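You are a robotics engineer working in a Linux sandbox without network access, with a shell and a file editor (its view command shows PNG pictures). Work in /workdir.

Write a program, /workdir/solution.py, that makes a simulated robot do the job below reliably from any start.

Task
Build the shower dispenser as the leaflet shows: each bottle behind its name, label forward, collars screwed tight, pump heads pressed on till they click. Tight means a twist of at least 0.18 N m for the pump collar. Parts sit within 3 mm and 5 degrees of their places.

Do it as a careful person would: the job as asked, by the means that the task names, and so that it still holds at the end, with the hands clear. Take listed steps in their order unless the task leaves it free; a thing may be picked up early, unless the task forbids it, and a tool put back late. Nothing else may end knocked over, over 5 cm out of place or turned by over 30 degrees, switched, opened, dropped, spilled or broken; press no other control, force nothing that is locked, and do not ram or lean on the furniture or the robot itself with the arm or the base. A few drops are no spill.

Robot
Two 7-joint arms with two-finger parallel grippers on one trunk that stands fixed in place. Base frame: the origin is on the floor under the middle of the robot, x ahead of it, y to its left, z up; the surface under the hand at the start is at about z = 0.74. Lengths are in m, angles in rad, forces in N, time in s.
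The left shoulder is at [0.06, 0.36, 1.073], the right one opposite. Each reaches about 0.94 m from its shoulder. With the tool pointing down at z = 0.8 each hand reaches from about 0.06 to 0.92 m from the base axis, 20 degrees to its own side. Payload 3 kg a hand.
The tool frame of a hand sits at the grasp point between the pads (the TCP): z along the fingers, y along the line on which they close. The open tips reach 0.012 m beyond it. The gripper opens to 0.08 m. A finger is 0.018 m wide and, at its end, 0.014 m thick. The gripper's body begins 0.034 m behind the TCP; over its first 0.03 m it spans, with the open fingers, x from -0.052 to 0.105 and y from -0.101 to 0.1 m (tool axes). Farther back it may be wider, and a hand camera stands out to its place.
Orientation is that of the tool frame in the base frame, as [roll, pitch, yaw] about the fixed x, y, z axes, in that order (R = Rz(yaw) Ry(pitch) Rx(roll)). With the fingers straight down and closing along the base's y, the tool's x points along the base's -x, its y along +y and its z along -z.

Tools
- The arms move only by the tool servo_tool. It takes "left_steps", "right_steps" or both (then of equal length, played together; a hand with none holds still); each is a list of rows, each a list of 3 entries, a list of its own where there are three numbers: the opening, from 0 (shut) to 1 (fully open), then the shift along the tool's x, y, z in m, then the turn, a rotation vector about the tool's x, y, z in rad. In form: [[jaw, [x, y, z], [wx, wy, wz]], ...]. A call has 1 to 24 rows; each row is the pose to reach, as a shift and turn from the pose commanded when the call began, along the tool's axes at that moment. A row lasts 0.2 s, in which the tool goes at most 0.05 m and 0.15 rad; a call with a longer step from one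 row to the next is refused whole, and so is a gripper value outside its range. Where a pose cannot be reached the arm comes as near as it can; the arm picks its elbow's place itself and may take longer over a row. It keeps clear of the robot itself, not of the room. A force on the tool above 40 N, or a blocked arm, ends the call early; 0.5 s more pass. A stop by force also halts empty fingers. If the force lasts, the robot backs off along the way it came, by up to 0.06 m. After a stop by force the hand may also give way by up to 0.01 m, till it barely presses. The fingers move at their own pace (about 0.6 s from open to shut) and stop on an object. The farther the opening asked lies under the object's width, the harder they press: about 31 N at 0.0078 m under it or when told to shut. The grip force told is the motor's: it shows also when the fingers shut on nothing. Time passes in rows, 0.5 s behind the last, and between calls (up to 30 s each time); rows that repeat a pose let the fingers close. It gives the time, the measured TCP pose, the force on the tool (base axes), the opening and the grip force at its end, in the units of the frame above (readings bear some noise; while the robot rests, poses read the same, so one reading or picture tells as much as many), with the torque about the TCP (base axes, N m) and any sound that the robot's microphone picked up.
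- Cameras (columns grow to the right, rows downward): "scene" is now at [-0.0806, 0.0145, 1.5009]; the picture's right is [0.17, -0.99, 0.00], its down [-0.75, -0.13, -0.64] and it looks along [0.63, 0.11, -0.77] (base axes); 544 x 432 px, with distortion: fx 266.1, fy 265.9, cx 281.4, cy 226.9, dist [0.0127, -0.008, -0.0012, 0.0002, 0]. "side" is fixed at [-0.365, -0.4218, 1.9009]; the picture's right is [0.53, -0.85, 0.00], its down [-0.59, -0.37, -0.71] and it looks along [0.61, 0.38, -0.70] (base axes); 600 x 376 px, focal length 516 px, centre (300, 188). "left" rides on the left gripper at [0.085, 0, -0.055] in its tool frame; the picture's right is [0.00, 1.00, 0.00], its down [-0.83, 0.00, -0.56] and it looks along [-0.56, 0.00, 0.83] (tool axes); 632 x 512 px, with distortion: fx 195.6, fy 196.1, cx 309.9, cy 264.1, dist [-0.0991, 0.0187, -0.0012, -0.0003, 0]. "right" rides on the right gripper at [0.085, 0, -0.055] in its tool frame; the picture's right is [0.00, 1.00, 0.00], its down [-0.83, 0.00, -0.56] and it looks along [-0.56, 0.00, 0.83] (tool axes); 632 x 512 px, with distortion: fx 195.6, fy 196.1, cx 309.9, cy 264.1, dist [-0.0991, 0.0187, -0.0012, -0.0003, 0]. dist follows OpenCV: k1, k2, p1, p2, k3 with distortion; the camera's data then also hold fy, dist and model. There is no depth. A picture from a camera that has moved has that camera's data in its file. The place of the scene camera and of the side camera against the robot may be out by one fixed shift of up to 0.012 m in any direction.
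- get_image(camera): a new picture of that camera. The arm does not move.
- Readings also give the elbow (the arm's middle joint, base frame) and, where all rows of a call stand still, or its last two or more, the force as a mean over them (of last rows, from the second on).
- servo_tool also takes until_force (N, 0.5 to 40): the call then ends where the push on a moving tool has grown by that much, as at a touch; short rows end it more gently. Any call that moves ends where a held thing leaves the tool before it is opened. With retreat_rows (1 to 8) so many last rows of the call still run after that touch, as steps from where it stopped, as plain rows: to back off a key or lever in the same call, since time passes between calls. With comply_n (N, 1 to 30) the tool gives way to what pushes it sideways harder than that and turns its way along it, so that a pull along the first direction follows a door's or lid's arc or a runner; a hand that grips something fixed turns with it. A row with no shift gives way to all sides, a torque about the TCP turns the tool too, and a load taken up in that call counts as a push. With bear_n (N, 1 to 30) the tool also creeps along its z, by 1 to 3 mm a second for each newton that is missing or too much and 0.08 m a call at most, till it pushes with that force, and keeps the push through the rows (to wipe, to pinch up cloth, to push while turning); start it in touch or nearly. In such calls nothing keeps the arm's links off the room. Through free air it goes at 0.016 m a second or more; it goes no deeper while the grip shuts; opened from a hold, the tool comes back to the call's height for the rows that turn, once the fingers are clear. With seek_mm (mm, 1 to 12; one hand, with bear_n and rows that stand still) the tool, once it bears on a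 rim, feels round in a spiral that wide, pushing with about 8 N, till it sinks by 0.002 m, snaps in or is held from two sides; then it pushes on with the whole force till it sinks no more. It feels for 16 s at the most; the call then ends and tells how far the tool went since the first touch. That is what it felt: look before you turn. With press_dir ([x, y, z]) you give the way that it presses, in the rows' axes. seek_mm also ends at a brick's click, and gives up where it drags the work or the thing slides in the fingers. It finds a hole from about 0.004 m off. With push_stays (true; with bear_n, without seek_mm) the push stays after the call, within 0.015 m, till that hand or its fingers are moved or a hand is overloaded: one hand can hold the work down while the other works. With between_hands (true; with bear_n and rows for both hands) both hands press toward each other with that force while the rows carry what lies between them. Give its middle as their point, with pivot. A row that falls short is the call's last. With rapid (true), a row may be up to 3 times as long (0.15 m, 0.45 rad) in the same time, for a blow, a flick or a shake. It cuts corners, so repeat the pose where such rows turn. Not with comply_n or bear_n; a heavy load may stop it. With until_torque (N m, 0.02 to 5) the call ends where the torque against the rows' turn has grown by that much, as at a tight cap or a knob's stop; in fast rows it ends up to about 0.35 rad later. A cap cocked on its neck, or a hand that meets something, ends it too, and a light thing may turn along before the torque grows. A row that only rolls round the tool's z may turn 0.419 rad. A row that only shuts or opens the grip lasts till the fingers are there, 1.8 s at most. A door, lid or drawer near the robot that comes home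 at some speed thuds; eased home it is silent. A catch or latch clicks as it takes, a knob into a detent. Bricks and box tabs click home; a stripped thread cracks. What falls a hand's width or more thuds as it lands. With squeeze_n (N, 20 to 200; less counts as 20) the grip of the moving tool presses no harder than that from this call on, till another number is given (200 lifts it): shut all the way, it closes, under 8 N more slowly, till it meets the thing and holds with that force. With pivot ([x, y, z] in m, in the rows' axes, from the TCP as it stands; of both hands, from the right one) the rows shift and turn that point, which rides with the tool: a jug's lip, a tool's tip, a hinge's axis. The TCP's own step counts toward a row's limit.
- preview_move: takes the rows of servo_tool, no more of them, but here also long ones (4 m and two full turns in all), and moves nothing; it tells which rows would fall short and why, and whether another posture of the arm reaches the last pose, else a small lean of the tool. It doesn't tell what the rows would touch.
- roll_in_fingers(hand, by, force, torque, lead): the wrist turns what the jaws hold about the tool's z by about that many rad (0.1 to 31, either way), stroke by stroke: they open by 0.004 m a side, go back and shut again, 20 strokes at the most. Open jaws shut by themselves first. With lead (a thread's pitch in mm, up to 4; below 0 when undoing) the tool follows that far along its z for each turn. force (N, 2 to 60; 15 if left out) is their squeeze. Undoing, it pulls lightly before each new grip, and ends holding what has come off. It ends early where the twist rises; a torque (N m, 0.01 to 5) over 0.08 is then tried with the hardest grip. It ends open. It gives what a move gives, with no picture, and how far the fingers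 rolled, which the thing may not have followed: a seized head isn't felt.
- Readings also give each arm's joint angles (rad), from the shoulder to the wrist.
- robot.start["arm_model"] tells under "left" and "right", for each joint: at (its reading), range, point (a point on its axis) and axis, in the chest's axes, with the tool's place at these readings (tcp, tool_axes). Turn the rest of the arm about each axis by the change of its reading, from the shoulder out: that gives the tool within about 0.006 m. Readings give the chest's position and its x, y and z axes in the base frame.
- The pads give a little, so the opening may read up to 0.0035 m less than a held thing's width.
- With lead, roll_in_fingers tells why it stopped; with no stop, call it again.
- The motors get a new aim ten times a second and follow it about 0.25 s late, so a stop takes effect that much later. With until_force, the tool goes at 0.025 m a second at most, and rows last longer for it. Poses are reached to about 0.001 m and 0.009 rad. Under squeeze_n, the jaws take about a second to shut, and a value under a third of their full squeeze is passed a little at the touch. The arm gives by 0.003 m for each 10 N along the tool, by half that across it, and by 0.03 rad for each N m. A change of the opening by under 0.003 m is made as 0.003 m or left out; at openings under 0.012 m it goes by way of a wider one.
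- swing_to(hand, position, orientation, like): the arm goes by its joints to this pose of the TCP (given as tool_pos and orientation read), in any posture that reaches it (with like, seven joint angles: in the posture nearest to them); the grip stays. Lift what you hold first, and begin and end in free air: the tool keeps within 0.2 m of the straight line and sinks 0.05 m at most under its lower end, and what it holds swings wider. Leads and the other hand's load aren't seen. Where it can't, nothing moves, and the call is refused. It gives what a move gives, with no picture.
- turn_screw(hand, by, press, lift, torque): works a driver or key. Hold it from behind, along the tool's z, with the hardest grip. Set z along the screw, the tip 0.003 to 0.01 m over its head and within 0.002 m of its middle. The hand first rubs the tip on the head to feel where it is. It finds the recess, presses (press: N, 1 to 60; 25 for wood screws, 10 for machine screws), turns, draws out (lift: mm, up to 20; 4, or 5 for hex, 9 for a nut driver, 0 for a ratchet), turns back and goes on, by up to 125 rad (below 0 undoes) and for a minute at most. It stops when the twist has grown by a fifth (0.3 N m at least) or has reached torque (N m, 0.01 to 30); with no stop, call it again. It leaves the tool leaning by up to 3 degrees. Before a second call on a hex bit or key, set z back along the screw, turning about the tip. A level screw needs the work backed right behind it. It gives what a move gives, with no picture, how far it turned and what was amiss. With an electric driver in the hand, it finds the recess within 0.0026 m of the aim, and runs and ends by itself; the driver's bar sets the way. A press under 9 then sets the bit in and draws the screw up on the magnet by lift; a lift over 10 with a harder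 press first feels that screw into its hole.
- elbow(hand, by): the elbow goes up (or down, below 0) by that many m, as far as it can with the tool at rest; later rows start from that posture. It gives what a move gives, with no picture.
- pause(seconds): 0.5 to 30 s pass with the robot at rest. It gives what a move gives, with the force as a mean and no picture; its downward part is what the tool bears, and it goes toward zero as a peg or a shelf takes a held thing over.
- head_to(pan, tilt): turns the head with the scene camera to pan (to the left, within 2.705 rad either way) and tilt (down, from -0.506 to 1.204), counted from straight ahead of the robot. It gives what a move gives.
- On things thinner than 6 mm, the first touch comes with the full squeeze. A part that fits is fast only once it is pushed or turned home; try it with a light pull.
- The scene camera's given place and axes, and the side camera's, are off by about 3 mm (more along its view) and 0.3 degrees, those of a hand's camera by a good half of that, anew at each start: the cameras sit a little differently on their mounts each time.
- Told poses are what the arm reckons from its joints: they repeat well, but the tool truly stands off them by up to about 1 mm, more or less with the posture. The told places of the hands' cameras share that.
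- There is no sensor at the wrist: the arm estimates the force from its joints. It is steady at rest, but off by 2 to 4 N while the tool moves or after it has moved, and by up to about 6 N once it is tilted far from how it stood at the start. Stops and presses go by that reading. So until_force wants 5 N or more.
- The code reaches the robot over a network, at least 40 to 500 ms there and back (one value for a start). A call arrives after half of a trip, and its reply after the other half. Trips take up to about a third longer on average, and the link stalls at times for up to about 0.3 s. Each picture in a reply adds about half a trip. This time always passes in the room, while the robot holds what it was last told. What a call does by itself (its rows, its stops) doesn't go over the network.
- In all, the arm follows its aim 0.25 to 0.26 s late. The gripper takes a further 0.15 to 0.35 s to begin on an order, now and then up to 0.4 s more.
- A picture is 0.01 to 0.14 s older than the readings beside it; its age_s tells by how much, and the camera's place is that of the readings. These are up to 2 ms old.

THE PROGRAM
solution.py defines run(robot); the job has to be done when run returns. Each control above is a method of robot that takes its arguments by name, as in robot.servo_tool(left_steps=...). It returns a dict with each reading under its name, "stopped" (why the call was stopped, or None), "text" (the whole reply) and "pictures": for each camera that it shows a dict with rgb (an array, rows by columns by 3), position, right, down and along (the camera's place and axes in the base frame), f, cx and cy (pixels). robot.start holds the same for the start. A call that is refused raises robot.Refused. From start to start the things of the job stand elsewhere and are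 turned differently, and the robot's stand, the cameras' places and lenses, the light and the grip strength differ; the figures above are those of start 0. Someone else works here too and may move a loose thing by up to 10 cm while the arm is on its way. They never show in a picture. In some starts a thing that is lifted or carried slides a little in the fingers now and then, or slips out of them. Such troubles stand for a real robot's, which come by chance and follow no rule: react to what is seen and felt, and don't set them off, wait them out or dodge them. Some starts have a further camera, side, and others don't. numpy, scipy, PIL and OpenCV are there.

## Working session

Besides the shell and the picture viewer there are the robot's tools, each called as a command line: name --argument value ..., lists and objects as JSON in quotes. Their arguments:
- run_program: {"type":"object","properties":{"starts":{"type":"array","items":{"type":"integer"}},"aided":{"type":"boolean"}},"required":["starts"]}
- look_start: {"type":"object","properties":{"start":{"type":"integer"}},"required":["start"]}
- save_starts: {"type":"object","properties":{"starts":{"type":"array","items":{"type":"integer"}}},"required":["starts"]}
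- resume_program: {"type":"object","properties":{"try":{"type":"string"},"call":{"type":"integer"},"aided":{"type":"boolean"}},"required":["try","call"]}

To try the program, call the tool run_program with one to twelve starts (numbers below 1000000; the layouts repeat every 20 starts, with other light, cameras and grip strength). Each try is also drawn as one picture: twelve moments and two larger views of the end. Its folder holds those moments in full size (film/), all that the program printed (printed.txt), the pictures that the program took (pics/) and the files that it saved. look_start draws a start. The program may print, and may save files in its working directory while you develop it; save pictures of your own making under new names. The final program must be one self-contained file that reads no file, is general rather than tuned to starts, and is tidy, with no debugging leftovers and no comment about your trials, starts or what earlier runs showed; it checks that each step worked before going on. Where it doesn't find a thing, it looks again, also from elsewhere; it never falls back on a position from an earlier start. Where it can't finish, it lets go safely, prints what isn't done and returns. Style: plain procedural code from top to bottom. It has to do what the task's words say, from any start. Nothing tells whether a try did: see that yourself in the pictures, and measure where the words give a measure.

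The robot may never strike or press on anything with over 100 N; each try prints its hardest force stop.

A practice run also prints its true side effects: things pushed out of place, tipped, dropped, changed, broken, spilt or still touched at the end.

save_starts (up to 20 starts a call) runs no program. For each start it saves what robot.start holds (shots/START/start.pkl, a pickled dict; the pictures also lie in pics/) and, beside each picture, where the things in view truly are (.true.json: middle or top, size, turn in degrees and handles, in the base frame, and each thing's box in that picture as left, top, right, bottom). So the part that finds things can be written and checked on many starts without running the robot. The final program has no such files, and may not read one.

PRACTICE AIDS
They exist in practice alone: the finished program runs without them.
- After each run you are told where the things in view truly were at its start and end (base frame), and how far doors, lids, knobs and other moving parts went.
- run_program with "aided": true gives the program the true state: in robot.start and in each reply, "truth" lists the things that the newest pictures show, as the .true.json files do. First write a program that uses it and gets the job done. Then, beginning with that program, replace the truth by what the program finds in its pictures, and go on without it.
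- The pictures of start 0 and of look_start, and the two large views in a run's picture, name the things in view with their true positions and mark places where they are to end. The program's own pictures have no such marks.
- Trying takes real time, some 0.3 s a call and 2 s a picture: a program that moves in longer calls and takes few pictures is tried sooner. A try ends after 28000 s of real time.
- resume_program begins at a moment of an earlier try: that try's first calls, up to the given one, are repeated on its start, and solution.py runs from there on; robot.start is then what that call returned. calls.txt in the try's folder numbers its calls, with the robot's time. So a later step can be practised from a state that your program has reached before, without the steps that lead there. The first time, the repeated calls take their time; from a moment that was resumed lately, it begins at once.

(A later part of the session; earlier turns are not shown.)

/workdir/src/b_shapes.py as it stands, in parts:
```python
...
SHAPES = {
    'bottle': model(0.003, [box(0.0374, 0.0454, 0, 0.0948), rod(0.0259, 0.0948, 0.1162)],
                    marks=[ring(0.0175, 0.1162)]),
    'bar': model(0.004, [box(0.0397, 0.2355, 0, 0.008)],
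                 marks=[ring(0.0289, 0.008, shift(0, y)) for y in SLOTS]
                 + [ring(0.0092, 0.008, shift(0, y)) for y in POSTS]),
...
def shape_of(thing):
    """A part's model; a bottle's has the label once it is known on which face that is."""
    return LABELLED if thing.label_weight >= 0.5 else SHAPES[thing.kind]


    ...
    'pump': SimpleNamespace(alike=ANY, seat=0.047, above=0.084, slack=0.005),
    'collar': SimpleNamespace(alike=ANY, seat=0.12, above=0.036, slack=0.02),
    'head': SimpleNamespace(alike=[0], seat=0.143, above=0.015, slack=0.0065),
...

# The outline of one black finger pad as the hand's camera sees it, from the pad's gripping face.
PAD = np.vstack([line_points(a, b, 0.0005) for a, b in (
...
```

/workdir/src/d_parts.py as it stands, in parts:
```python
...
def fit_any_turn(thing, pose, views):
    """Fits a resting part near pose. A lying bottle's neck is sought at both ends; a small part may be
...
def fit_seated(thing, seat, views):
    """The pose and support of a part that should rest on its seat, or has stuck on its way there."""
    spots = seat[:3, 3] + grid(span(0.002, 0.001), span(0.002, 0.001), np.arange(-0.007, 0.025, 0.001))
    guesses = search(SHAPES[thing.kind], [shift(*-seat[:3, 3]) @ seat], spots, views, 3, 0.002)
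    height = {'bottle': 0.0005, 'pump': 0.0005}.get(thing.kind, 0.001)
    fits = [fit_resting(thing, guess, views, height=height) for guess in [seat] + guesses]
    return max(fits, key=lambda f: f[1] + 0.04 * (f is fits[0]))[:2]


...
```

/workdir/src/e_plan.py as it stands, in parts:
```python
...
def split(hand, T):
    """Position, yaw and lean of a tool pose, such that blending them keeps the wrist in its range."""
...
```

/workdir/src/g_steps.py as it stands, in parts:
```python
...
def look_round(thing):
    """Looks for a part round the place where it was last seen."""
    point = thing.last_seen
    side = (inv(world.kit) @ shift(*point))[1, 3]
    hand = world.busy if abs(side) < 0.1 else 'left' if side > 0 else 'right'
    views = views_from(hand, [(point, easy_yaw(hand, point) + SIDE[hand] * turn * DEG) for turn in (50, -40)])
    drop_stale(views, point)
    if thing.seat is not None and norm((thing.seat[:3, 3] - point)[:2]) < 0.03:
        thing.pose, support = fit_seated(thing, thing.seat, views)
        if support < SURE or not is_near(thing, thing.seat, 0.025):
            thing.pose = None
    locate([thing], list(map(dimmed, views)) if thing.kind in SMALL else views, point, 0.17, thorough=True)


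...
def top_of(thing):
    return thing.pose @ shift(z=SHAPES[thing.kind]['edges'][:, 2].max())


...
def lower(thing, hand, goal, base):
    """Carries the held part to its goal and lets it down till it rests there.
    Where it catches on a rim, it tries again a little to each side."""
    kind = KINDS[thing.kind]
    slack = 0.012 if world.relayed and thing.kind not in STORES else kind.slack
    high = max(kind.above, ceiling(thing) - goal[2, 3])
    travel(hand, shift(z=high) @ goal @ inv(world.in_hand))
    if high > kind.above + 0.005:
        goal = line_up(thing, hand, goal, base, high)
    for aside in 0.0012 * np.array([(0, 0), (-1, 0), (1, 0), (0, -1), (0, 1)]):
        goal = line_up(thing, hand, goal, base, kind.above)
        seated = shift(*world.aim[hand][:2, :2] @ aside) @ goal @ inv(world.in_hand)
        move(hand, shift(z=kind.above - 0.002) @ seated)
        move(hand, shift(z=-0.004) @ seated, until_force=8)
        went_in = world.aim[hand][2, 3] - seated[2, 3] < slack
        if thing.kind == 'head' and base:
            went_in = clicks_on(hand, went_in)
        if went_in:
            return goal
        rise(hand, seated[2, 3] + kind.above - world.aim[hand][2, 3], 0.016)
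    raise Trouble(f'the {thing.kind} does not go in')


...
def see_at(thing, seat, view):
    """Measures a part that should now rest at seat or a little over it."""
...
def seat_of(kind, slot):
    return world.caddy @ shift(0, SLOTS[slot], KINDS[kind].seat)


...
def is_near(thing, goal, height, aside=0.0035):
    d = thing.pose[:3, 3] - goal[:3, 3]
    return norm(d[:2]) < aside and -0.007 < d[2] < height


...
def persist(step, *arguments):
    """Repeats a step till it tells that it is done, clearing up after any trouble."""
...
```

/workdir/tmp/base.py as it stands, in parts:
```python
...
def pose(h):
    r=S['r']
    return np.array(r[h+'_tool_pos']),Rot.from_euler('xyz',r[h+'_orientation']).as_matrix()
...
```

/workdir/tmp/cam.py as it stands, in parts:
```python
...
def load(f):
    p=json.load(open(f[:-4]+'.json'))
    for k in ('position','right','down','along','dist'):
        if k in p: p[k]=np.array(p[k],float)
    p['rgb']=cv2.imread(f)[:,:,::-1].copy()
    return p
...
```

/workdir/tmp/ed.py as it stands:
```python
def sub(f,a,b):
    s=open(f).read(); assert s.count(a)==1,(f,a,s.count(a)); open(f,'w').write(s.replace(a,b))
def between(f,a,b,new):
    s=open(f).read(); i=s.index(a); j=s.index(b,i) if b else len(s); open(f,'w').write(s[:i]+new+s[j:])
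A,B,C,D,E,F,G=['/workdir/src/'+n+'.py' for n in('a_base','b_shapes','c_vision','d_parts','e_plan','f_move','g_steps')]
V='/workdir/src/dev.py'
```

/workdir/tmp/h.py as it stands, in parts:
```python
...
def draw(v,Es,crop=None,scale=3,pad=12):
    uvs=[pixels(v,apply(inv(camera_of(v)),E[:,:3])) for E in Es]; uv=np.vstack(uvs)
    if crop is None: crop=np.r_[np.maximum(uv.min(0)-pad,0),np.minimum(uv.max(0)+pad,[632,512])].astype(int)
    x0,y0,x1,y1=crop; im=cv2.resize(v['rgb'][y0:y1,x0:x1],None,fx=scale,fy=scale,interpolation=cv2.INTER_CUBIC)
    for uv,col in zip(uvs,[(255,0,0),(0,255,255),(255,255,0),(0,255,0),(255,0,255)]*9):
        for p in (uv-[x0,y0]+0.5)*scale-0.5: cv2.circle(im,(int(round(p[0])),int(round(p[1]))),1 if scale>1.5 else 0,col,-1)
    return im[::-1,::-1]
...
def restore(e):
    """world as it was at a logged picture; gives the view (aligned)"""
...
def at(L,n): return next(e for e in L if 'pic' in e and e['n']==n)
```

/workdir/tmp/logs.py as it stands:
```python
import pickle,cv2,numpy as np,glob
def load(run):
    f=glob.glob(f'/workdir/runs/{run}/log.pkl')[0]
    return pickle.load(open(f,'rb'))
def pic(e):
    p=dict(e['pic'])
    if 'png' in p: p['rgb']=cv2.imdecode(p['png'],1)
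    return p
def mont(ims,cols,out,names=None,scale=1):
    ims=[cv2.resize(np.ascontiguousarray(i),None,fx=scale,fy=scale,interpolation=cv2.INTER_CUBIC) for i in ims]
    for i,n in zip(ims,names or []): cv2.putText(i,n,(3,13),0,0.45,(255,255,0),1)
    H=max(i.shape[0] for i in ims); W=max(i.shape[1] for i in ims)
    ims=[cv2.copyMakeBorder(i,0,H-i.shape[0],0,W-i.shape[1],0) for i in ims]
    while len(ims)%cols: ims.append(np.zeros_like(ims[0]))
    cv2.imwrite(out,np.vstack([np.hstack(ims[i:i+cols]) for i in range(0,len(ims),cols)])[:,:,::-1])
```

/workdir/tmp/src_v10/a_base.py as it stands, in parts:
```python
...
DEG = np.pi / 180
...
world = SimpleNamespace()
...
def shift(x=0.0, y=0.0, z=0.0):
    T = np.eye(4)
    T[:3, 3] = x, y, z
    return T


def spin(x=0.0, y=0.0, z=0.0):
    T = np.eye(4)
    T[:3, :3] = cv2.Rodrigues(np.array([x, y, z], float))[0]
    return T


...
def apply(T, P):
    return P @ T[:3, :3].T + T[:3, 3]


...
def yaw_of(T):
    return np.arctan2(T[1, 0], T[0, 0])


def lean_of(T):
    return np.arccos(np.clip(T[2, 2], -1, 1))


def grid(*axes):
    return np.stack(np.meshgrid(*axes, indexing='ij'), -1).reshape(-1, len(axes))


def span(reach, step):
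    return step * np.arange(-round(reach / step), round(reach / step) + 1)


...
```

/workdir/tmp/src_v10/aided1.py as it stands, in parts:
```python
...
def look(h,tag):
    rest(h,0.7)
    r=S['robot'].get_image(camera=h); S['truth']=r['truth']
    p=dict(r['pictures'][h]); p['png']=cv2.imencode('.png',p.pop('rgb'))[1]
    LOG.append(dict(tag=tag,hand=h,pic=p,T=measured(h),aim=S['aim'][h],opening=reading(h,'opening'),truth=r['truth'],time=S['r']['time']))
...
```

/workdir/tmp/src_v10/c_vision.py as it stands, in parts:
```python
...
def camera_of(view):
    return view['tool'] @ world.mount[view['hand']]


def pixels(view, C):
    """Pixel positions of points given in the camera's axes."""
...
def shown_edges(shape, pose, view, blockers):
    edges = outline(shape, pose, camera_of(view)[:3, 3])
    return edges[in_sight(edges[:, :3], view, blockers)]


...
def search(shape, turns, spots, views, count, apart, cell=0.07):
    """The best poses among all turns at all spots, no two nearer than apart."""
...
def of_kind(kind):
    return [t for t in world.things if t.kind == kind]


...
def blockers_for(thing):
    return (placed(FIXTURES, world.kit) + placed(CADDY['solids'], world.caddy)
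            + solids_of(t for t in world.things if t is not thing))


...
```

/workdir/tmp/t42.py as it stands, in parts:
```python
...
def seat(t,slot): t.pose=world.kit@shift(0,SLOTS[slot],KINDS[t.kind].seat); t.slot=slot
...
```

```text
truly, parts that move: letter box door of flat 6 turns from 0 (shut) to 88 (open) degrees: 0 at the start, 0 to 0 on the way, 0 at the end; letter flap of flat 8 turns from 0 (shut) to 80 (open) degrees: -0 at the start, -0 to -0 on the way, -0 at the end; letter flap of flat 6 turns from 0 (shut) to 80 (open) degrees: -0 at the start, -0 to -0 on the way, -0 at the end; letter box lock of flat 7 turns from 0 (shut) to 90 (open) degrees: 0 at the start, 0 to 0 on the way, 0 at the end; letter flap of flat 7 turns from 0 (shut) to 80 (open) degrees: -0 at the start, -0 to -0 on the way, -0 at the end; letter box door of flat 8 turns from 0 (shut) to 88 (open) degrees: 0 at the start, 0 to 0 on the way, 0 at the end; letter box door of flat 7 turns from 0 (shut) to 88 (open) degrees: 0 at the start, 0 to 0 on the way, 0 at the end; letter box door of flat 5 turns from 0 (shut) to 88 (open) degrees: 0 at the start, 0 to 0 on the way, 0 at the end
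Stopped: a collar is not to be found. Not done: collars, pump heads.

start 400: the program ran to its end; ended at 850 s after 503 calls; force stops 0; side effects: none; picture: runs/053_start400/film.png
truly, at the start (base frame, m): locking bar middle [0.42, 0.1, 0.764], turned -90.0 degrees; square shampoo bottle middle [0.534, 0.339, 0.81], turned -100.0 degrees; dispenser pump middle [0.62, -0.08, 0.808], turned -90.0 degrees; square conditioner bottle middle [0.62, 0.28, 0.81], turned -90.0 degrees; dispenser pump middle [0.62, -0.14, 0.808], turned -90.0 degrees; square shower gel bottle middle [0.602, 0.388, 0.81], turned 88.0 degrees; dispenser pump middle [0.62, -0.2, 0.808], turned -90.0 degrees; pump collar middle [0.53, -0.075, 0.759], turned -90.0 degrees; pump head middle [0.436, -0.075, 0.761], turned -90.0 degrees; pump collar middle [0.53, -0.141, 0.759], turned -90.0 degrees; pump head middle [0.436, -0.141, 0.761], turned -90.0 degrees; pump collar middle [0.53, -0.207, 0.759], turned -90.0 degrees; pump head middle [0.467, -0.184, 0.761], turned 123.0 degrees; letter flap of flat 8 middle [0.392, -0.496, 1.04], turned to -0.0 degrees (shut 0.0, open 80.0); letter box door of flat 8 middle [0.392, -0.496, 1.007], turned to 0.0 degrees (shut 0.0, open 88.0); letter box lock of flat 5 middle [0.562, -0.51, 1.115], turned to 0.0 degrees (shut 0.0, open 90.0)
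truly, at the end (base frame, m): locking bar middle [0.561, 0.1, 0.858], turned -90.0 degrees; square shampoo bottle middle [0.561, 0.169, 0.817], turned -90.0 degrees; dispenser pump middle [0.561, 0.169, 0.851], turned -83.0 degrees; square conditioner bottle middle [0.561, 0.101, 0.817], turned -90.0 degrees; dispenser pump middle [0.56, 0.1, 0.851], turned -92.0 degrees; square shower gel bottle middle [0.561, 0.033, 0.817], turned -90.0 degrees; dispenser pump middle [0.56, 0.033, 0.851], turned -30.0 degrees; pump collar middle [0.561, 0.169, 0.873], turned -91.0 degrees; pump head middle [0.553, 0.169, 0.904], turned -90.0 degrees; pump collar middle [0.561, 0.101, 0.873], turned -31.0 degrees; pump head middle [0.552, 0.1, 0.904], turned -90.0 degrees; pump collar middle [0.561, 0.033, 0.873], turned -25.0 degrees; pump head middle [0.552, 0.033, 0.904], turned -92.0 degrees; letter flap of flat 8 middle [0.392, -0.496, 1.04], turned to -0.0 degrees (shut 0.0, open 80.0); letter box door of flat 8 middle [0.392, -0.496, 1.007], turned to 0.0 degrees (shut 0.0, open 88.0); letter box door of flat 6 middle [0.392, -0.496, 1.132], turned to 0.0 degrees (shut 0.0, open 88.0)
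truly, parts that move: letter flap of flat 8 turns from 0 (shut) to 80 (open) degrees: -0 at the start, -0 to -0 on the way, -0 at the end; letter box door of flat 8 turns from 0 (shut) to 88 (open) degrees: 0 at the start, 0 to 0 on the way, 0 at the end; letter box lock of flat 5 turns from 0 (shut) to 90 (open) degrees: 0 at the start, 0 to 0 on the way, 0 at the end; letter box lock of flat 7 turns from 0 (shut) to 90 (open) degrees: 0 at the start, 0 to 0 on the way, 0 at the end; letter flap of flat 7 turns from 0 (shut) to 80 (open) degrees: -0 at the start, -0 to -0 on the way, -0 at the end; letter box door of flat 6 turns from 0 (shut) to 88 (open) degrees: 0 at the start, 0 to 0 on the way, 0 at the end; letter box door of flat 7 turns from 0 (shut) to 88 (open) degrees: 0 at the start, 0 to 0 on the way, 0 at the end
The dispenser is built.

start 401: the program ran to its end; ended at 924 s after 518 calls; force stops 0; side effects: none; picture: runs/053_start401/film.png
truly, at the start (base frame, m): locking bar middle [0.47, 0.15, 0.764], turned -90.0 degrees; square shampoo bottle middle [0.57, 0.4, 0.81], turned -90.0 degrees; dispenser pump middle [0.67, -0.03, 0.808], turned -90.0 degrees; square conditioner bottle middle [0.67, 0.33, 0.81], turned -90.0 degrees; dispenser pump middle [0.67, -0.09, 0.808], turned -90.0 degrees; square shower gel bottle middle [0.67, 0.44, 0.81], turned -90.0 degrees; dispenser pump middle [0.67, -0.15, 0.808], turned -90.0 degrees; pump collar middle [0.58, -0.025, 0.759], turned -90.0 degrees; pump head middle [0.486, -0.025, 0.761], turned -90.0 degrees; pump collar middle [0.58, -0.091, 0.759], turned -90.0 degrees; pump head middle [0.486, -0.091, 0.761], turned -90.0 degrees; pump collar middle [0.58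, -0.157, 0.759], turned -90.0 degrees; pump head middle [0.48, -0.169, 0.761], turned -95.0 degrees; letter box lock of flat 5 middle [0.612, -0.46, 1.115], turned to 0.0 degrees (shut 0.0, open 90.0); letter box lock of flat 7 middle [0.612, -0.46, 0.99], turned to 0.0 degrees (shut 0.0, open 90.0); letter flap of flat 7 middle [0.712, -0.446, 1.04], turned to -0.0 degrees (shut 0.0, open 80.0)
truly, at the end (base frame, m): locking bar middle [0.61, 0.15, 0.858], turned -90.0 degrees; square shampoo bottle middle [0.611, 0.219, 0.817], turned -90.0 degrees; dispenser pump middle [0.61, 0.218, 0.851], turned -45.0 degrees; square conditioner bottle middle [0.611, 0.151, 0.817], turned -90.0 degrees; dispenser pump middle [0.611, 0.151, 0.851], turned -92.0 degrees; square shower gel bottle middle [0.611, 0.083, 0.817], turned -90.0 degrees; dispenser pump middle [0.611, 0.083, 0.851], turned -43.0 degrees; pump collar middle [0.611, 0.219, 0.873], turned -75.0 degrees; pump head middle [0.602, 0.219, 0.904], turned -91.0 degrees; pump collar middle [0.611, 0.083, 0.873], turned -60.0 degrees; pump head middle [0.602, 0.151, 0.904], turned -90.0 degrees; pump collar middle [0.611, 0.151, 0.873], turned -100.0 degrees; pump head middle [0.602, 0.083, 0.904], turned -90.0 degrees; letter flap of flat 8 middle [0.442, -0.446, 1.04], turned to -0.0 degrees (shut 0.0, open 80.0); letter box door of flat 8 middle [0.442, -0.446, 1.007], turned to 0.0 degrees (shut 0.0, open 88.0); letter box door of flat 6 middle [0.442, -0.446, 1.132], turned to 0.0 degrees (shut 0.0, open 88.0)
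truly, parts that move: letter box lock of flat 5 turns from 0 (shut) to 90 (open) degrees: 0 at the start, 0 to 0 on the way, 0 at the end; letter box lock of flat 7 turns from 0 (shut) to 90 (open) degrees: 0 at the start, 0 to 0 on the way, 0 at the end; letter flap of flat 7 turns from 0 (shut) to 80 (open) degrees: -0 at the start, -0 to -0 on the way, -0 at the end; letter flap of flat 8 turns from 0 (shut) to 80 (open) degrees: -0 at the start, -0 to -0 on the way, -0 at the end; letter box door of flat 8 turns from 0 (shut) to 88 (open) degrees: 0 at the start, 0 to 0 on the way, 0 at the end; letter box door of flat 6 turns from 0 (shut) to 88 (open) degrees: 0 at the start, 0 to 0 on the way, 0 at the end; letter box door of flat 7 turns from 0 (shut) to 88 (open) degrees: 0 at the start, 0 to 0 on the way, 0 at the end
The dispenser is built.

start 402: the program ran to its end; ended at 852 s after 504 calls; force stops 0; side effects: none; picture: runs/053_start402/film.png
truly, at the start (base frame, m): locking bar middle [0.62, 0.05, 0.764], turned -90.0 degrees; square shampoo bottle middle [0.72, 0.3, 0.81], turned -90.0 degrees; dispenser pump middle [0.82, -0.13, 0.808], turned -90.0 degrees; square conditioner bottle middle [0.82, 0.23, 0.81], turned -90.0 degrees; dispenser pump middle [0.82, -0.19, 0.808], turned -90.0 degrees; square shower gel bottle middle [0.832, 0.355, 0.81], turned 2.0 degrees; dispenser pump middle [0.82, -0.25, 0.808], turned -90.0 degrees; pump collar middle [0.73, -0.125, 0.759], turned -90.0 degrees; pump head middle [0.636, -0.125, 0.761], turned -90.0 degrees; pump collar middle [0.739, -0.184, 0.759], turned -84.0 degrees; pump head middle [0.636, -0.191, 0.761], turned -90.0 degrees; pump collar middle [0.739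, -0.274, 0.759], turned -63.0 degrees; pump head middle [0.636, -0.257, 0.761], turned -90.0 degrees; letter box door of flat 8 middle [0.592, -0.546, 1.007], turned to 0.0 degrees (shut 0.0, open 88.0); letter flap of flat 8 middle [0.592, -0.546, 1.04], turned to -0.0 degrees (shut 0.0, open 80.0); letter box lock of flat 8 middle [0.492, -0.56, 0.99], turned to 0.0 degrees (shut 0.0, open 90.0)
truly, at the end (base frame, m): locking bar middle [0.76, 0.05, 0.858], turned -90.0 degrees; square shampoo bottle middle [0.761, 0.118, 0.817], turned -90.0 degrees; dispenser pump middle [0.76, -0.018, 0.851], turned -95.0 degrees; square conditioner bottle middle [0.76, 0.05, 0.817], turned -90.0 degrees; dispenser pump middle [0.761, 0.118, 0.851], turned -73.0 degrees; square shower gel bottle middle [0.76, -0.017, 0.817], turned -91.0 degrees; dispenser pump middle [0.76, 0.049, 0.851], turned -91.0 degrees; pump collar middle [0.76, -0.017, 0.873], turned -89.0 degrees; pump head middle [0.752, -0.018, 0.904], turned -91.0 degrees; pump collar middle [0.76, 0.05, 0.873], turned -44.0 degrees; pump head middle [0.751, 0.049, 0.904], turned -89.0 degrees; pump collar middle [0.761, 0.118, 0.873], turned -50.0 degrees; pump head middle [0.752, 0.118, 0.904], turned -91.0 degrees; letter flap of flat 8 middle [0.592, -0.546, 1.04], turned to -0.0 degrees (shut 0.0, open 80.0); letter box door of flat 8 middle [0.592, -0.546, 1.007], turned to 0.0 degrees (shut 0.0, open 88.0); letter box door of flat 6 middle [0.592, -0.546, 1.132], turned to 0.0 degrees (shut 0.0, open 88.0)
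truly, parts that move: letter box door of flat 8 turns from 0 (shut) to 88 (open) degrees: 0 at the start, 0 to 0 on the way, 0 at the end; letter flap of flat 8 turns from 0 (shut) to 80 (open) degrees: -0 at the start, -0 to -0 on the way, -0 at the end; letter box lock of flat 8 turns from 0 (shut) to 90 (open) degrees: 0 at the start, 0 to 0 on the way, 0 at the end; letter box door of flat 7 turns from 0 (shut) to 88 (open) degrees: 0 at the start, 0 to 0 on the way, 0 at the end; letter box door of flat 6 turns from 0 (shut) to 88 (open) degrees: 0 at the start, 0 to 0 on the way, 0 at the end; letter box door of flat 5 turns from 0 (shut) to 88 (open) degrees: 0 at the start, 0 to 0 on the way, 0 at the end; letter flap of flat 5 turns from 0 (shut) to 80 (open) degrees: -0 at the start, -0 to -0 on the way, -0 at the end
The dispenser is built.

start 404: the program ran to its end; ended at 1022 s after 541 calls; force stops 0; side effects: none; picture: runs/053_start404/film.png
truly, at the start (base frame, m): locking bar middle [0.62, 0.0, 0.764], turned -90.0 degrees; square shampoo bottle middle [0.706, 0.239, 0.81], turned 178.0 degrees; dispenser pump middle [0.82, -0.18, 0.808], turned -90.0 degrees; square conditioner bottle middle [0.82, 0.18, 0.81], turned -90.0 degrees; dispenser pump middle [0.82, -0.24, 0.808], turned -90.0 degrees; square shower gel bottle middle [0.82, 0.29, 0.81], turned -90.0 degrees; dispenser pump middle [0.82, -0.3, 0.808], turned -90.0 degrees; pump collar middle [0.73, -0.175, 0.759], turned -90.0 degrees; pump head middle [0.641, -0.155, 0.761], turned -90.0 degrees; pump collar middle [0.73, -0.241, 0.759], turned -90.0 degrees; pump head middle [0.636, -0.241, 0.761], turned -90.0 degrees; pump collar middle [0.73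, -0.307, 0.759], turned -90.0 degrees; pump head middle [0.636, -0.307, 0.761], turned -90.0 degrees; letter flap of flat 8 middle [0.592, -0.596, 1.04], turned to -0.0 degrees (shut 0.0, open 80.0); letter box door of flat 8 middle [0.592, -0.596, 1.007], turned to 0.0 degrees (shut 0.0, open 88.0); letter box lock of flat 8 middle [0.492, -0.61, 0.99], turned to 0.0 degrees (shut 0.0, open 90.0)
truly, at the end (base frame, m): locking bar middle [0.76, 0.0, 0.858], turned -90.0 degrees; square shampoo bottle middle [0.761, 0.069, 0.817], turned -90.0 degrees; dispenser pump middle [0.76, -0.068, 0.851], turned -59.0 degrees; square conditioner bottle middle [0.761, 0.001, 0.817], turned -90.0 degrees; dispenser pump middle [0.761, 0.069, 0.851], turned -76.0 degrees; square shower gel bottle middle [0.761, -0.068, 0.817], turned -91.0 degrees; dispenser pump middle [0.761, 0.0, 0.851], turned -89.0 degrees; pump collar middle [0.761, -0.068, 0.873], turned -77.0 degrees; pump head middle [0.751, -0.068, 0.904], turned -90.0 degrees; pump collar middle [0.761, 0.001, 0.873], turned -103.0 degrees; pump head middle [0.752, 0.0, 0.904], turned -91.0 degrees; pump collar middle [0.761, 0.069, 0.873], turned -91.0 degrees; pump head middle [0.752, 0.069, 0.904], turned -92.0 degrees; letter flap of flat 8 middle [0.592, -0.596, 1.04], turned to -0.0 degrees (shut 0.0, open 80.0); letter box door of flat 8 middle [0.592, -0.596, 1.007], turned to 0.0 degrees (shut 0.0, open 88.0); letter box door of flat 6 middle [0.592, -0.596, 1.132], turned to 0.0 degrees (shut 0.0, open 88.0)
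truly, parts that move: letter flap of flat 8 turns from 0 (shut) to 80 (open) degrees: -0 at the start, -0 to -0 on the way, -0 at the end; letter box door of flat 8 turns from 0 (shut) to 88 (open) degrees: 0 at the start, 0 to 0 on the way, 0 at the end; letter box lock of flat 8 turns from 0 (shut) to 90 (open) degrees: 0 at the start, 0 to 0 on the way, 0 at the end; letter box door of flat 5 turns from 0 (shut) to 88 (open) degrees: 0 at the start, 0 to 0 on the way, 0 at the end; letter box door of flat 6 turns from 0 (shut) to 88 (open) degrees: 0 at the start, 0 to 0 on the way, 0 at the end
The dispenser is built.

start 410: the program ran to its end; ended at 912 s after 528 calls; force stops 0; side effects: none; picture: runs/053_start410/film.png
truly, at the start (base frame, m): locking bar middle [0.52, 0.15, 0.764], turned -90.0 degrees; square shampoo bottle middle [0.62, 0.4, 0.81], turned -90.0 degrees; dispenser pump middle [0.72, -0.03, 0.808], turned -90.0 degrees; square conditioner bottle middle [0.731, 0.328, 0.81], turned 77.0 degrees; dispenser pump middle [0.72, -0.09, 0.808], turned -90.0 degrees; square shower gel bottle middle [0.72, 0.44, 0.81], turned -90.0 degrees; dispenser pump middle [0.72, -0.15, 0.808], turned -90.0 degrees; pump collar middle [0.63, -0.025, 0.759], turned -90.0 degrees; pump head middle [0.536, -0.025, 0.761], turned -90.0 degrees; pump collar middle [0.63, -0.091, 0.759], turned -90.0 degrees; pump head middle [0.565, -0.108, 0.761], turned 97.0 degrees; pump collar middle [0.641, -0.172, 0.759], turned -120.0 degrees; pump head middle [0.54, -0.167, 0.761], turned -94.0 degrees; letter box door of flat 6 middle [0.492, -0.446, 1.132], turned to 0.0 degrees (shut 0.0, open 88.0); letter flap of flat 8 middle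 [0.492, -0.446, 1.04], turned to -0.0 degrees (shut 0.0, open 80.0); letter box door of flat 8 middle [0.492, -0.446, 1.007], turned to 0.0 degrees (shut 0.0, open 88.0)
truly, at the end (base frame, m): locking bar middle [0.66, 0.15, 0.858], turned -90.0 degrees; square shampoo bottle middle [0.66, 0.219, 0.817], turned -90.0 degrees; dispenser pump middle [0.66, 0.218, 0.851], turned -28.0 degrees; square conditioner bottle middle [0.661, 0.15, 0.817], turned -90.0 degrees; dispenser pump middle [0.661, 0.151, 0.851], turned -20.0 degrees; square shower gel bottle middle [0.661, 0.083, 0.817], turned -90.0 degrees; dispenser pump middle [0.661, 0.083, 0.851], turned -32.0 degrees; pump collar middle [0.66, 0.219, 0.873], turned -103.0 degrees; pump head middle [0.651, 0.218, 0.904], turned -89.0 degrees; pump collar middle [0.661, 0.15, 0.873], turned -96.0 degrees; pump head middle [0.652, 0.083, 0.904], turned -91.0 degrees; pump collar middle [0.661, 0.083, 0.873], turned -92.0 degrees; pump head middle [0.652, 0.151, 0.904], turned -90.0 degrees; letter flap of flat 8 middle [0.492, -0.446, 1.04], turned to -0.0 degrees (shut 0.0, open 80.0); letter box door of flat 8 middle [0.492, -0.446, 1.007], turned to 0.0 degrees (shut 0.0, open 88.0); letter box door of flat 6 middle [0.492, -0.446, 1.132], turned to 0.0 degrees (shut 0.0, open 88.0)
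truly, parts that move: letter box door of flat 6 turns from 0 (shut) to 88 (open) degrees: 0 at the start, 0 to 0 on the way, 0 at the end; letter flap of flat 8 turns from 0 (shut) to 80 (open) degrees: -0 at the start, -0 to -0 on the way, -0 at the end; letter box door of flat 8 turns from 0 (shut) to 88 (open) degrees: 0 at the start, 0 to 0 on the way, 0 at the end
The dispenser is built.
```

```bash
cd /workdir; for s in 393 399; do sed -n '/== install collar 2/,$p' runs/053_start$s/log.txt | cut -c1-140 | grep -v " caddy " | head -24; echo; done
```

```text
 269 #180  == install collar 2 (-17.3 -322.0 0.0 y0 l0.0)
 269 #180  pick right cost 2.9 tilt 10 yaw 20 open 50 (-0.1 68.3 120.0 y20 l0.0)
 280 #184  LOSE collar
 280 #184  TROUBLE a part has been moved
 290 #192  locate collar ['(22.4 -268.6 -0.0 y0 l0.1)']
 295 #195  == install collar 2 (-30.3 -241.1 -0.0 y0 l0.0)
 295 #195  pick right cost 3.8 tilt 10 yaw 25 open 50 (-0.1 68.3 120.0 y15 l0.0)
 314 #199  hover (-30.5 -241.1 0.0 y-0 l0.1) err [ 0.2 -0.1  0.1] y-0 true tilt 0
 320 #203  picked open 32.8 29.3
 328 #208  held change [ 0.  0. -0.] [-0.  -0.1 -0. ] err [ 0.3  0.  -0.2] y-0 true tilt 0
 328 #208  seat (0.4 66.5 120.0 y15 l0.0) base err [ 0.1 -0.6  0.3] y1 true tilt 0
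 331 #211  held change [-0. -0.  0.] [-0.  0.  0.] err [ 0.2 -0.4  0.4] y0 true tilt 0
 331 #211  seat (0.3 66.2 120.0 y15 l0.0) base err [ 0.  -0.9  0.3] y1 true tilt 0
 334 #213  lowered dz 11.3 [-0.2, 0.4, 0.7]
 338 #217  seen (0.3 66.4 132.3 y15 l0.1) 0.45 err [ 0.  -0.6  8.4] y-1 true tilt 19
 338 #217  NOT YET collar (0.3 66.4 132.3 y15 l0.1) err [ 0.  -0.6  8.4] y-1 true tilt 19 cpu 72
 338 #217  == install collar 2 (0.3 66.4 132.3 y15 l0.1)
 338 #217  pick left cost 5.4 tilt 0 yaw -115 open 50 (0.0 67.9 120.0 y45 l0.0)
 360 #222  LOSE collar
 360 #222  TROUBLE a part has been moved
 372 #230  locate collar ['None']
 408 #250  locate collar ['None']
 463 #270  locate collar ['None']
 463 #270  TROUBLE a collar is not to be found

 292 #185  == install collar 2 (-30.3 -307.1 0.0 y-0 l0.0)
 292 #185  pick right cost 6.1 tilt 5 yaw 30 open 50 (0.2 68.4 120.0 y15 l0.0)
 314 #189  hover (-30.2 -307.6 0.0 y0 l0.0) err [-0.2 -0.4 -0.5] y0 true tilt 0
 321 #193  picked open 32.8 43.0
 329 #198  held change [0.1 0.1 0.1] [-0.1  0.1 -0. ] err [-0.7 -0.1  0.3] y-1 true tilt 0
 329 #198  seat (0.0 67.6 120.0 y15 l0.0) base err [-0.1 -0.3 -0.4] y-0 true tilt 0
 332 #201  held change [-0. -0. -0.] [-0. -0. -0.] err [-0.7 -0.3 -0.5] y-1 true tilt 0
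 332 #201  seat (-0.0 67.6 120.0 y15 l0.0) base err [-0.1 -0.4 -0.4] y-0 true tilt 0
 335 #203  lowered dz 12.5 [-1.5, -0.5, 1.9]
 339 #207  LOSE collar
 339 #207  TROUBLE the collar is not where it was put
 350 #215  locate collar ['None']
 387 #235  locate collar ['None']
 446 #256  locate collar ['None']
 446 #256  TROUBLE a collar is not to be found
 483 #263  locate collar ['None']
 521 #283  locate collar ['None']
 580 #305  locate collar ['None']
 580 #305  TROUBLE a collar is not to be found
 618 #312  locate collar ['None']
 656 #332  locate collar ['None']
 717 #355  locate collar ['None']
 717 #355  TROUBLE a collar is not to be found
 753 #358  END cpu 253
```

```bash
cd /workdir/tmp; cat > t83.py <<'X'
from h import *
ims=[];names=[]
for a in sys.argv[1:]:
    if '_' in a: L=load(a); continue
    n=int(a); v=restore(at(L,n)); p=max(of_kind('pump'),key=lambda t:t.pose[1,3])
    cs=[t for t in of_kind('collar') if t.pose is not None and norm((t.pose-p.pose)[:2,3])<.02]
    Es=[shown_edges(shape_of(t),t.pose,v,blockers_for(t))[::2] for t in [p]+cs]
    u=pixels(v,apply(inv(camera_of(v)),top_of(p)[:3,3]-[0,0,.01])).astype(int)
    ims.append(draw(v,Es,crop=(u[0]-50,u[1]-50,u[0]+50,u[1]+50),scale=3)); names.append(str(n))
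mont(ims,4,'/workdir/tmp/m.png',names)
X
python3 t83.py 053_start393 211 217 222 227 053_start399 201 207 212 215; cat > t85.py <<'X'
import re,glob,numpy as np
out=[]
for d in sorted(glob.glob('/workdir/runs/0[2-5]*_*')):
    try: lines=open(d+'/log.txt').read().splitlines()
    except: continue
    cur='';last=None
    for l in lines:
        if '== install' in l: cur=l.split('== install ')[1].split()[:2]
        if ' pick ' in l: pk=l.split(' pick ')[1][:32]
        m=re.search(r'lowered dz (\S+)',l)
        if m and cur[0]=='collar': last=[d[-12:],cur[1],pk,float(m.group(1))]
        m=re.search(r'seen \(\S+ \S+ (\S+)',l)
        if last and (m or 'TROUBLE' in l): out.append(last+[m and m.group(1)]); last=None
dz=np.array([o[3] for o in out]); print(len(dz),np.histogram(dz,[-9,-3,-1,1,3,6,9,14,21]))
for o in out:
    if o[3]>3: print(*o)
X
python3 t85.py
```

```text
Traceback (most recent call last):
  File "/workdir/tmp/t85.py", line 11, in <module>
    if m and cur[0]=='collar': last=[d[-12:],cur[1],pk,float(m.group(1))]
             ~~~^^^
IndexError: string index out of range
```

View /workdir/tmp/m.png

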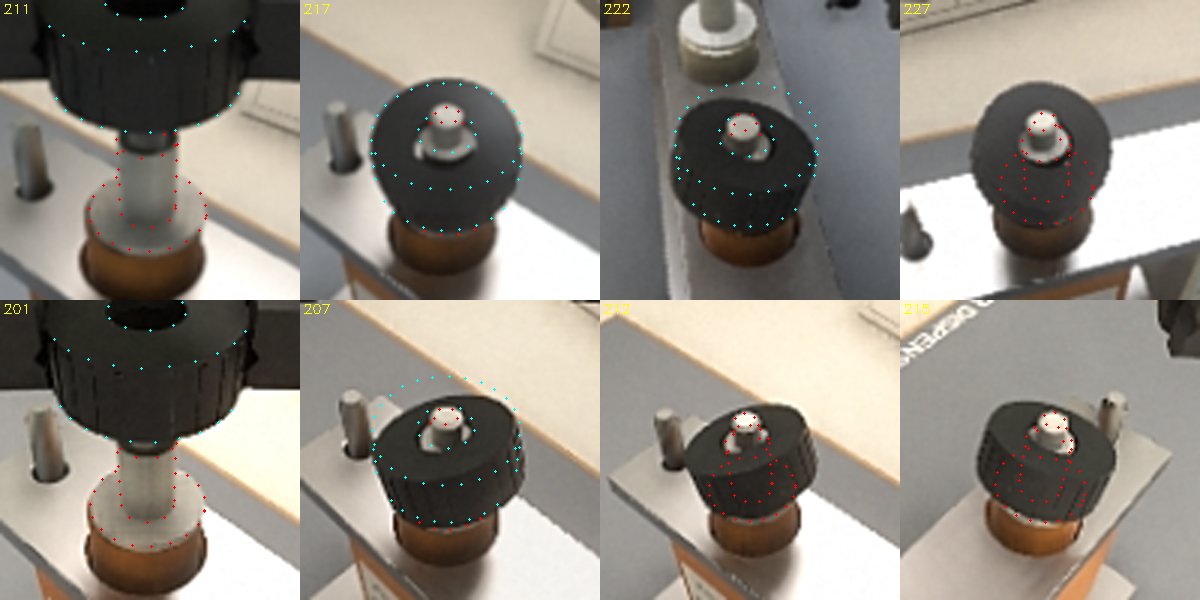

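```bash
cd /workdir/tmp; sed -i "s/cur='';last=None/cur=['',''];last=None/" t85.py; python3 t85.py | cut -c1-100 | awk 'NR<=2 || NR%2==0' | head -50
```

```text
303 (array([26,  0, 63, 68, 87,  0, 43, 16]), array([-9, -3, -1,  1,  3,  6,  9, 14, 21]))
/023_start82 0 right cost 7.8 tilt 25 yaw 5 ope 11.8 120.1
/023_start90 2 left cost 3.9 tilt 20 yaw -15 op 3.6 120.4
/023_start93 0 right cost 2.7 tilt 10 yaw 25 op 3.1 120.3
027_start103 2 right cost 1.9 tilt 5 yaw 40 ope 3.3 120.6
027_start105 2 right cost 3.6 tilt 5 yaw -25 op 12.3 120.3
/027_start97 2 right cost 1.5 tilt 0 yaw 40 ope 11.5 120.1
/027_start98 2 right cost 1.6 tilt 0 yaw 55 ope 12.3 120.2
/027_start99 1 right cost 8.0 tilt 5 yaw 30 ope 10.9 120.3
028_start120 2 right cost 3.8 tilt 5 yaw 60 ope 11.9 119.9
035_start101 0 right cost 3.7 tilt 0 yaw -15 op 3.6 120.5
035_start213 2 right cost 2.6 tilt 10 yaw 20 op 12.4 120.1
035_start233 2 right cost 2.5 tilt 10 yaw 15 op 11.3 120.0
035_start261 0 right cost 3.9 tilt 0 yaw -15 op 3.4 120.2
035_start265 0 right cost 5.4 tilt 10 yaw 25 op 11.7 120.4
035_start308 2 right cost 1.4 tilt 0 yaw 45 ope 3.2 120.6
035_start310 1 right cost 3.5 tilt 5 yaw 25 ope 12.2 120.9
46_start1011 0 right cost 1.6 tilt 0 yaw 20 ope 3.2 120.0
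46_start1012 1 right cost 4.0 tilt 5 yaw -20 op 3.3 120.3
46_start1016 2 right cost 5.3 tilt 20 yaw -25 o 3.2 119.7
46_start1017 0 right cost 1.3 tilt 0 yaw 30 ope 3.2 120.9
46_start1019 0 right cost 4.2 tilt 0 yaw -15 op 11.6 120.8
46_start1022 0 right cost 2.6 tilt 10 yaw 25 op 3.1 120.8
047_start350 2 right cost 5.0 tilt 15 yaw 50 op 4.8 124.9
047_start350 2 left cost 1.3 tilt 0 yaw -40 ope 5.3 125.3
047_start350 2 left cost 1.3 tilt 0 yaw -65 ope 5.3 124.7
047_start350 2 left cost 1.5 tilt 0 yaw -80 ope 4.9 125.3
047_start350 2 left cost 1.4 tilt 0 yaw -100 op 5.3 125.6
047_start352 2 left cost 1.4 tilt 0 yaw -85 ope 4.9 125.6
047_start352 2 left cost 1.5 tilt 0 yaw -100 op 4.9 125.6
047_start352 2 left cost 1.3 tilt 0 yaw -115 op 5.0 125.7
047_start352 2 left cost 1.3 tilt 0 yaw -130 op 5.3 125.6
047_start352 2 right cost 1.4 tilt 0 yaw -20 op 4.9 126.0
047_start352 2 left cost 1.4 tilt 0 yaw -150 op 5.3 125.7
047_start352 2 left cost 1.3 tilt 0 yaw -165 op 5.5 125.9
047_start352 2 left cost 1.4 tilt 0 yaw 180 ope 5.0 125.5
047_start352 2 right cost 1.4 tilt 0 yaw -65 op 5.2 125.4
047_start353 2 left cost 1.6 tilt 0 yaw -10 ope 5.0 125.9
047_start353 2 left cost 1.5 tilt 0 yaw -10 ope 5.0 125.9
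047_start353 2 left cost 1.2 tilt 0 yaw -65 ope 18.9 139.6
047_start353 2 left cost 1.3 tilt 0 yaw -80 ope 19.5 139.5
047_start353 2 left cost 1.4 tilt 0 yaw -95 ope 19.5 139.0
047_start353 2 left cost 1.4 tilt 0 yaw -110 op 19.6 139.2
047_start353 2 left cost 1.4 tilt 0 yaw -125 op 19.3 139.9
047_start353 2 left cost 1.4 tilt 0 yaw -145 op 19.9 139.3
047_start353 2 left cost 1.4 tilt 0 yaw -160 op 19.4 139.8
047_start353 2 left cost 1.4 tilt 0 yaw -175 op 19.4 139.3
048_start356 2 right cost 4.1 tilt 20 yaw -15 o 3.2 120.3
048_start357 2 right cost 1.8 tilt 0 yaw 30 ope 3.4 120.4
050_start361 1 right cost 3.7 tilt 0 yaw -15 op 3.2 120.8
```

```bash
cd /workdir/tmp; cat resume.py; sed -n '/^def search/,/^def /p' ../src/c_vision.py | head -40
```

```text
"""resume.py RUN CALL experiment.py : builds a solution.py that restores the world at that call and runs experiment(robot)"""
import sys,base64,glob
sys.path.insert(0,'/workdir/tmp')
from logs import *
run,n,exp=sys.argv[1],int(sys.argv[2]),sys.argv[3]
L=load(run); P=[e for e in L if 'pic' in e]
e=[e for e in P if e['n']<=n][-1]; nxt=([x for x in P if x['n']>n] or [e])[0]
def plain(x):
    if isinstance(x,np.ndarray): return ('A',x.tolist())
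    if isinstance(x,dict): return {k:plain(v) for k,v in x.items()}
    if isinstance(x,list): return [plain(v) for v in x]
    if isinstance(x,np.generic): return x.item()
    return x
S=plain({k:e.get(k) for k in('kit','caddy','mount','bias','things','held','in_hand','hand','origin')})
src=''.join(open(f).read() for f in sorted(glob.glob('/workdir/src/[a-z]_*.py')))+open('/workdir/src/dev.py').read()
src+='''
STATE=%r
def unplain(x):
    if isinstance(x,tuple): return np.array(x[1])
    if isinstance(x,dict): return {k:unplain(v) for k,v in x.items()}
    if isinstance(x,list): return [unplain(v) for v in x]
    return x
def _run(robot):
    S=unplain(STATE); DEV.calls=%d
    r=robot.pause(seconds=0.5)
    things=[SimpleNamespace(**{'seat':None,**t,'tried':[]}) for t in S['things']]
    bias=S['bias'] or {h:np.eye(4) for h in HANDS}
    vars(world).update(robot=robot,reply=r,kit=S['kit'],caddy=S['kit'] if S['caddy'] is None else S['caddy'],busy=S['hand'],mount=S['mount'],bias=bias,correction=dict(bias),things=things,in_hand=S['in_hand'],origin=S['origin'],fast=False,relayed=False,width=r[S['hand']+'_opening'],
        held=next((t for t,h in zip(things,S['held']) if h),None),opening={h:0 if r[h+'_grip_force']>5 else r[h+'_opening'] for h in HANDS})
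    world.aim={h:tool_pose(h) for h in HANDS}
    experiment(robot)
'''%(S,n)+open(exp).read()
open('/workdir/solution.py','w').write(src)
def search(shape, turns, spots, views, count, apart, cell=0.07):
    """The best poses among all turns at all spots, no two nearer than apart."""
    cells = np.unique((spots - spots.min(0)) // cell, axis=0, return_inverse=True)[1].ravel()
    scores = np.zeros((len(turns), len(spots)))
    for index in range(cells.max() + 1):
        members = cells == index
        middle = spots[members].mean(0)
        for i, turn in enumerate(turns):
            scores[i, members] = sum(sweep(shape, shift(*middle) @ turn, spots[members] - middle, view)
                                     for view in views)
    best, poses = scores.max(0), []
    while len(poses) < count and best.max() > 0:
        j = best.argmax()
        poses.append(shift(*spots[j]) @ turns[scores[:, j].argmax()])
        best[norm(spots - spots[j], axis=1) <= apart] = 0
    return poses


# ---------------------------------------------------------------- the kit and the cameras

def of_kind(kind):
```

```bash
cd /workdir/tmp; cat > e3.py <<'X'
from ed import *
sub(B,"seat=0.12, above=0.036, slack=0.02)","seat=0.12, above=0.036, slack=0.008)")
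sub(B,"""# The outline of one black finger pad""","""# A collar can also hang cocked on the shoulder of a pump's stem.
COCKED = {'collar': [spin(z=yaw * DEG) @ shift(z=0.0143) @ spin(y=19 * DEG) @ shift(z=-0.0143)
                     for yaw in range(0, 360, 20)]}

# The outline of one black finger pad""")
sub(D,"""    guesses = search(SHAPES[thing.kind], [shift(*-seat[:3, 3]) @ seat], spots, views, 3, 0.002)
""","""    guesses = search(SHAPES[thing.kind], [shift(*-seat[:3, 3]) @ seat], spots, views, 3, 0.002)
    if thing.kind in COCKED:
        guesses += search(SHAPES[thing.kind], COCKED[thing.kind], spots[spots[:, 2] > seat[2, 3] + 0.006], views, 1, 0)
""")
sub(G,"""not is_near(thing, thing.seat, 0.025):""","""not is_near(thing, thing.seat, 0.025, 0.009):""")
sub(G,"""    for aside in 0.0012 * np.array([(0, 0), (-1, 0), (1, 0), (0, -1), (0, 1)]):
""","""    for aside in sorted(grid(*[span(0.0009, 0.0009)] * 2), key=norm):
""")
X
python3 e3.py; cat > t86.py <<'X'
from h import *
def rel(T):
    R = inv(world.kit) @ T
    return '(%.1f %.1f %.1f y%.0f l%.1f)' % (*(R[:3, 3] * 1000), yaw_of(R) / DEG, lean_of(R) / DEG)
if sys.argv[1]=='0':
  for run,groups in (('053_start393',[(217,),(222,),(227,230)]),('053_start399',[(207,),(212,215)])):
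    L=load(run)
    for g in groups:
        vs=[restore(at(L,n)) for n in g]; seat=seat_of('collar',2)
        t=[t for t in of_kind('collar') if t.pose is None or norm((t.pose-seat)[:2,3])<.02][0]
        p,s=fit_seated(t,seat,vs); print(run,g,rel(p),round(s,2), end=' ')
        p,s,_=fit_any_turn(t,p,vs[:1]); print(rel(p),round(s,2))
bad=0;N=0
for d in sorted(glob.glob('/workdir/runs/05[23]_*'))[int(sys.argv[1])::2]:
    L=load(d.split('/')[-1])
    import re
    cur=''
    for l in open(d+'/log.txt'):
        if '== install' in l: cur=l.split('== install ')[1].split()[:2]
        m=re.search(r'#(\d+) +seen',l)
        if m and cur[0]=='collar':
            v=restore(at(L,int(m.group(1)))); seat=seat_of('collar',int(cur[1]))
            t=min([t for t in of_kind('collar') if t.pose is not None],key=lambda t:norm((t.pose-seat)[:2,3]))
            p,s=fit_seated(t,seat,[v]); N+=1
            if lean_of(p)>3*DEG: print(d[-12:],m.group(1),rel(p),s)
print(N)
X
python3 t86.py 0 & python3 t86.py 1; wait
```

```text
053_start393 (217,) (2.9 68.3 130.5 y-144 l19.3) 0.71 (2.8 68.1 130.8 y-146 l19.3) 0.7
053_start393 (222,) (3.7 69.0 130.7 y-148 l19.3) 0.79 (3.7 69.3 131.0 y-148 l19.5) 0.79
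053_start393 (227, 230) (3.5 68.6 130.4 y-152 l19.5) 0.72 (2.7 68.9 131.2 y-150 l19.3) 0.7
053_start399 (207,) (0.6 64.7 129.7 y88 l19.4) 0.79 (0.2 64.3 130.4 y87 l19.7) 0.82
053_start399 (212, 215) (0.3 64.4 130.4 y92 l19.2) 0.8 (0.1 64.2 130.5 y91 l19.3) 0.79
053_start393 217 (2.9 68.3 130.5 y-144 l19.3) 0.7067618840920514
79
99
```

```bash
cd /workdir/tmp; cat > x_cock.py <<'X'

def experiment(robot):
    seat = seat_of('collar', 2)
    t = [t for t in of_kind('collar') if t.pose is None or norm((t.pose - seat)[:2, 3]) < .02][0]
    see_at(t, seat, look(world.busy))
    persist(install_any, 'collar', 2, 'pump')
    global seat_over
    inner = seat_over
    for slot, err in ((1, (0.0008, 0.0008)), (0, (-0.0004, -0.0011))):
        seat_over = lambda b, g, v: shift(*err) @ inner(b, g, v)
        persist(install_any, 'collar', slot, 'pump')
X
python3 resume.py 053_start399 207 x_cock.py
```

```text
(no output)
```

resume_program --try "053_start399" --call 207 --aided true

```text
start 399: the program crashed; ended at 340 s after 0 calls; force stops 0; side effects: none; picture: runs/054_start399/film.png
truly, at the start (base frame, m): locking bar middle [0.47, 0.15, 0.764], turned -90.0 degrees; square shampoo bottle middle [0.57, 0.4, 0.81], turned -90.0 degrees; dispenser pump middle [0.67, -0.03, 0.808], turned -90.0 degrees; square conditioner bottle middle [0.67, 0.33, 0.81], turned -90.0 degrees; dispenser pump middle [0.67, -0.09, 0.808], turned -90.0 degrees; square shower gel bottle middle [0.657, 0.42, 0.81], turned 39.0 degrees; dispenser pump middle [0.67, -0.15, 0.808], turned -90.0 degrees; pump collar middle [0.586, -0.043, 0.759], turned -94.0 degrees; pump head middle [0.486, -0.025, 0.761], turned -90.0 degrees; pump collar middle [0.58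, -0.091, 0.759], turned -90.0 degrees; pump head middle [0.486, -0.091, 0.761], turned -90.0 degrees; pump collar middle [0.58, -0.157, 0.759], turned -90.0 degrees; pump head middle [0.486, -0.157, 0.761], turned -90.0 degrees; letter box door of flat 6 middle [0.442, -0.446, 1.132], turned to 0.0 degrees (shut 0.0, open 88.0); letter flap of flat 8 middle [0.442, -0.446, 1.04], turned to -0.0 degrees (shut 0.0, open 80.0); letter flap of flat 6 middle [0.442, -0.446, 1.165], turned to -0.0 degrees (shut 0.0, open 80.0)
truly, at the end (base frame, m): locking bar middle [0.61, 0.15, 0.858], turned -90.0 degrees; square shampoo bottle middle [0.61, 0.218, 0.817], turned -91.0 degrees; dispenser pump middle [0.61, 0.218, 0.851], turned -45.0 degrees; square conditioner bottle middle [0.61, 0.15, 0.817], turned -90.0 degrees; dispenser pump middle [0.61, 0.15, 0.851], turned -90.0 degrees; square shower gel bottle middle [0.61, 0.083, 0.817], turned -90.0 degrees; dispenser pump middle [0.61, 0.082, 0.851], turned -30.0 degrees; pump collar middle [0.586, -0.043, 0.759], turned -94.0 degrees; pump head middle [0.486, -0.025, 0.761], turned -90.0 degrees; pump collar middle [0.58, -0.091, 0.759], turned -90.0 degrees; pump head middle [0.486, -0.091, 0.761], turned -90.0 degrees; pump collar middle [0.61, 0.217, 0.889], turned -74.0 degrees; pump head middle [0.486, -0.157, 0.761], turned -90.0 degrees; dispenser caddy middle [0.61, 0.15, 0.817], turned -90.0 degrees; grey work board middle [0.58, 0.15, 0.786], turned -90.0 degrees; shower dispenser leaflet middle [0.937, 0.147, 0.873], turned -96.0 degrees
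truly, parts that move: letter box door of flat 6 turns from 0 (shut) to 88 (open) degrees: 0 at the start, 0 to 0 on the way, 0 at the end; letter flap of flat 8 turns from 0 (shut) to 80 (open) degrees: -0 at the start, -0 to -0 on the way, -0 at the end; letter flap of flat 6 turns from 0 (shut) to 80 (open) degrees: -0 at the start, -0 to -0 on the way, -0 at the end; letter box lock of flat 7 turns from 0 (shut) to 90 (open) degrees: 0 at the start, 0 to 0 on the way, 0 at the end; letter flap of flat 7 turns from 0 (shut) to 80 (open) degrees: -0 at the start, -0 to -0 on the way, -0 at the end; letter box door of flat 8 turns from 0 (shut) to 88 (open) degrees: 0 at the start, 0 to 0 on the way, 0 at the end; letter box door of flat 7 turns from 0 (shut) to 88 (open) degrees: 0 at the start, 0 to 0 on the way, 0 at the end
                                                                                                                                                                                                                                                                                                                                                                                                                                                                                                                                                                                                                                                                                                                                                                                                                                                                                                                                                                                                                                                                                                                                                                                                                                                                                                                                                                                                                                                                                                                                                                                                                      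                                                                                                                                                                                                                                                                                                                                                                                                                                                                                                                                                                                                                                                                                                                                                                                                                                                                                                                         ^^^^^^^^^
NameError: name 'namespace' is not defined
```

```bash
cd /workdir; d=$(ls -d runs/054*); cut -c1-130 $d/log.txt | grep -v " caddy \| seat \|held change \[[- 0.1]*\]"; cd tmp; python3 resume.py 053_start393 217 x_cock.py
```

```text
(no output)
```

```bash
cd /workdir/tmp; sed -i "s/if isinstance(x,dict): return {k:plain(v) for k,v in x.items()}/if isinstance(x,dict): return {k:plain(v) for k,v in x.items() if k!='tried'}/" resume.py; python3 resume.py 053_start399 207 x_cock.py; grep -c "namespace(" ../solution.py
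```

```text
0
```

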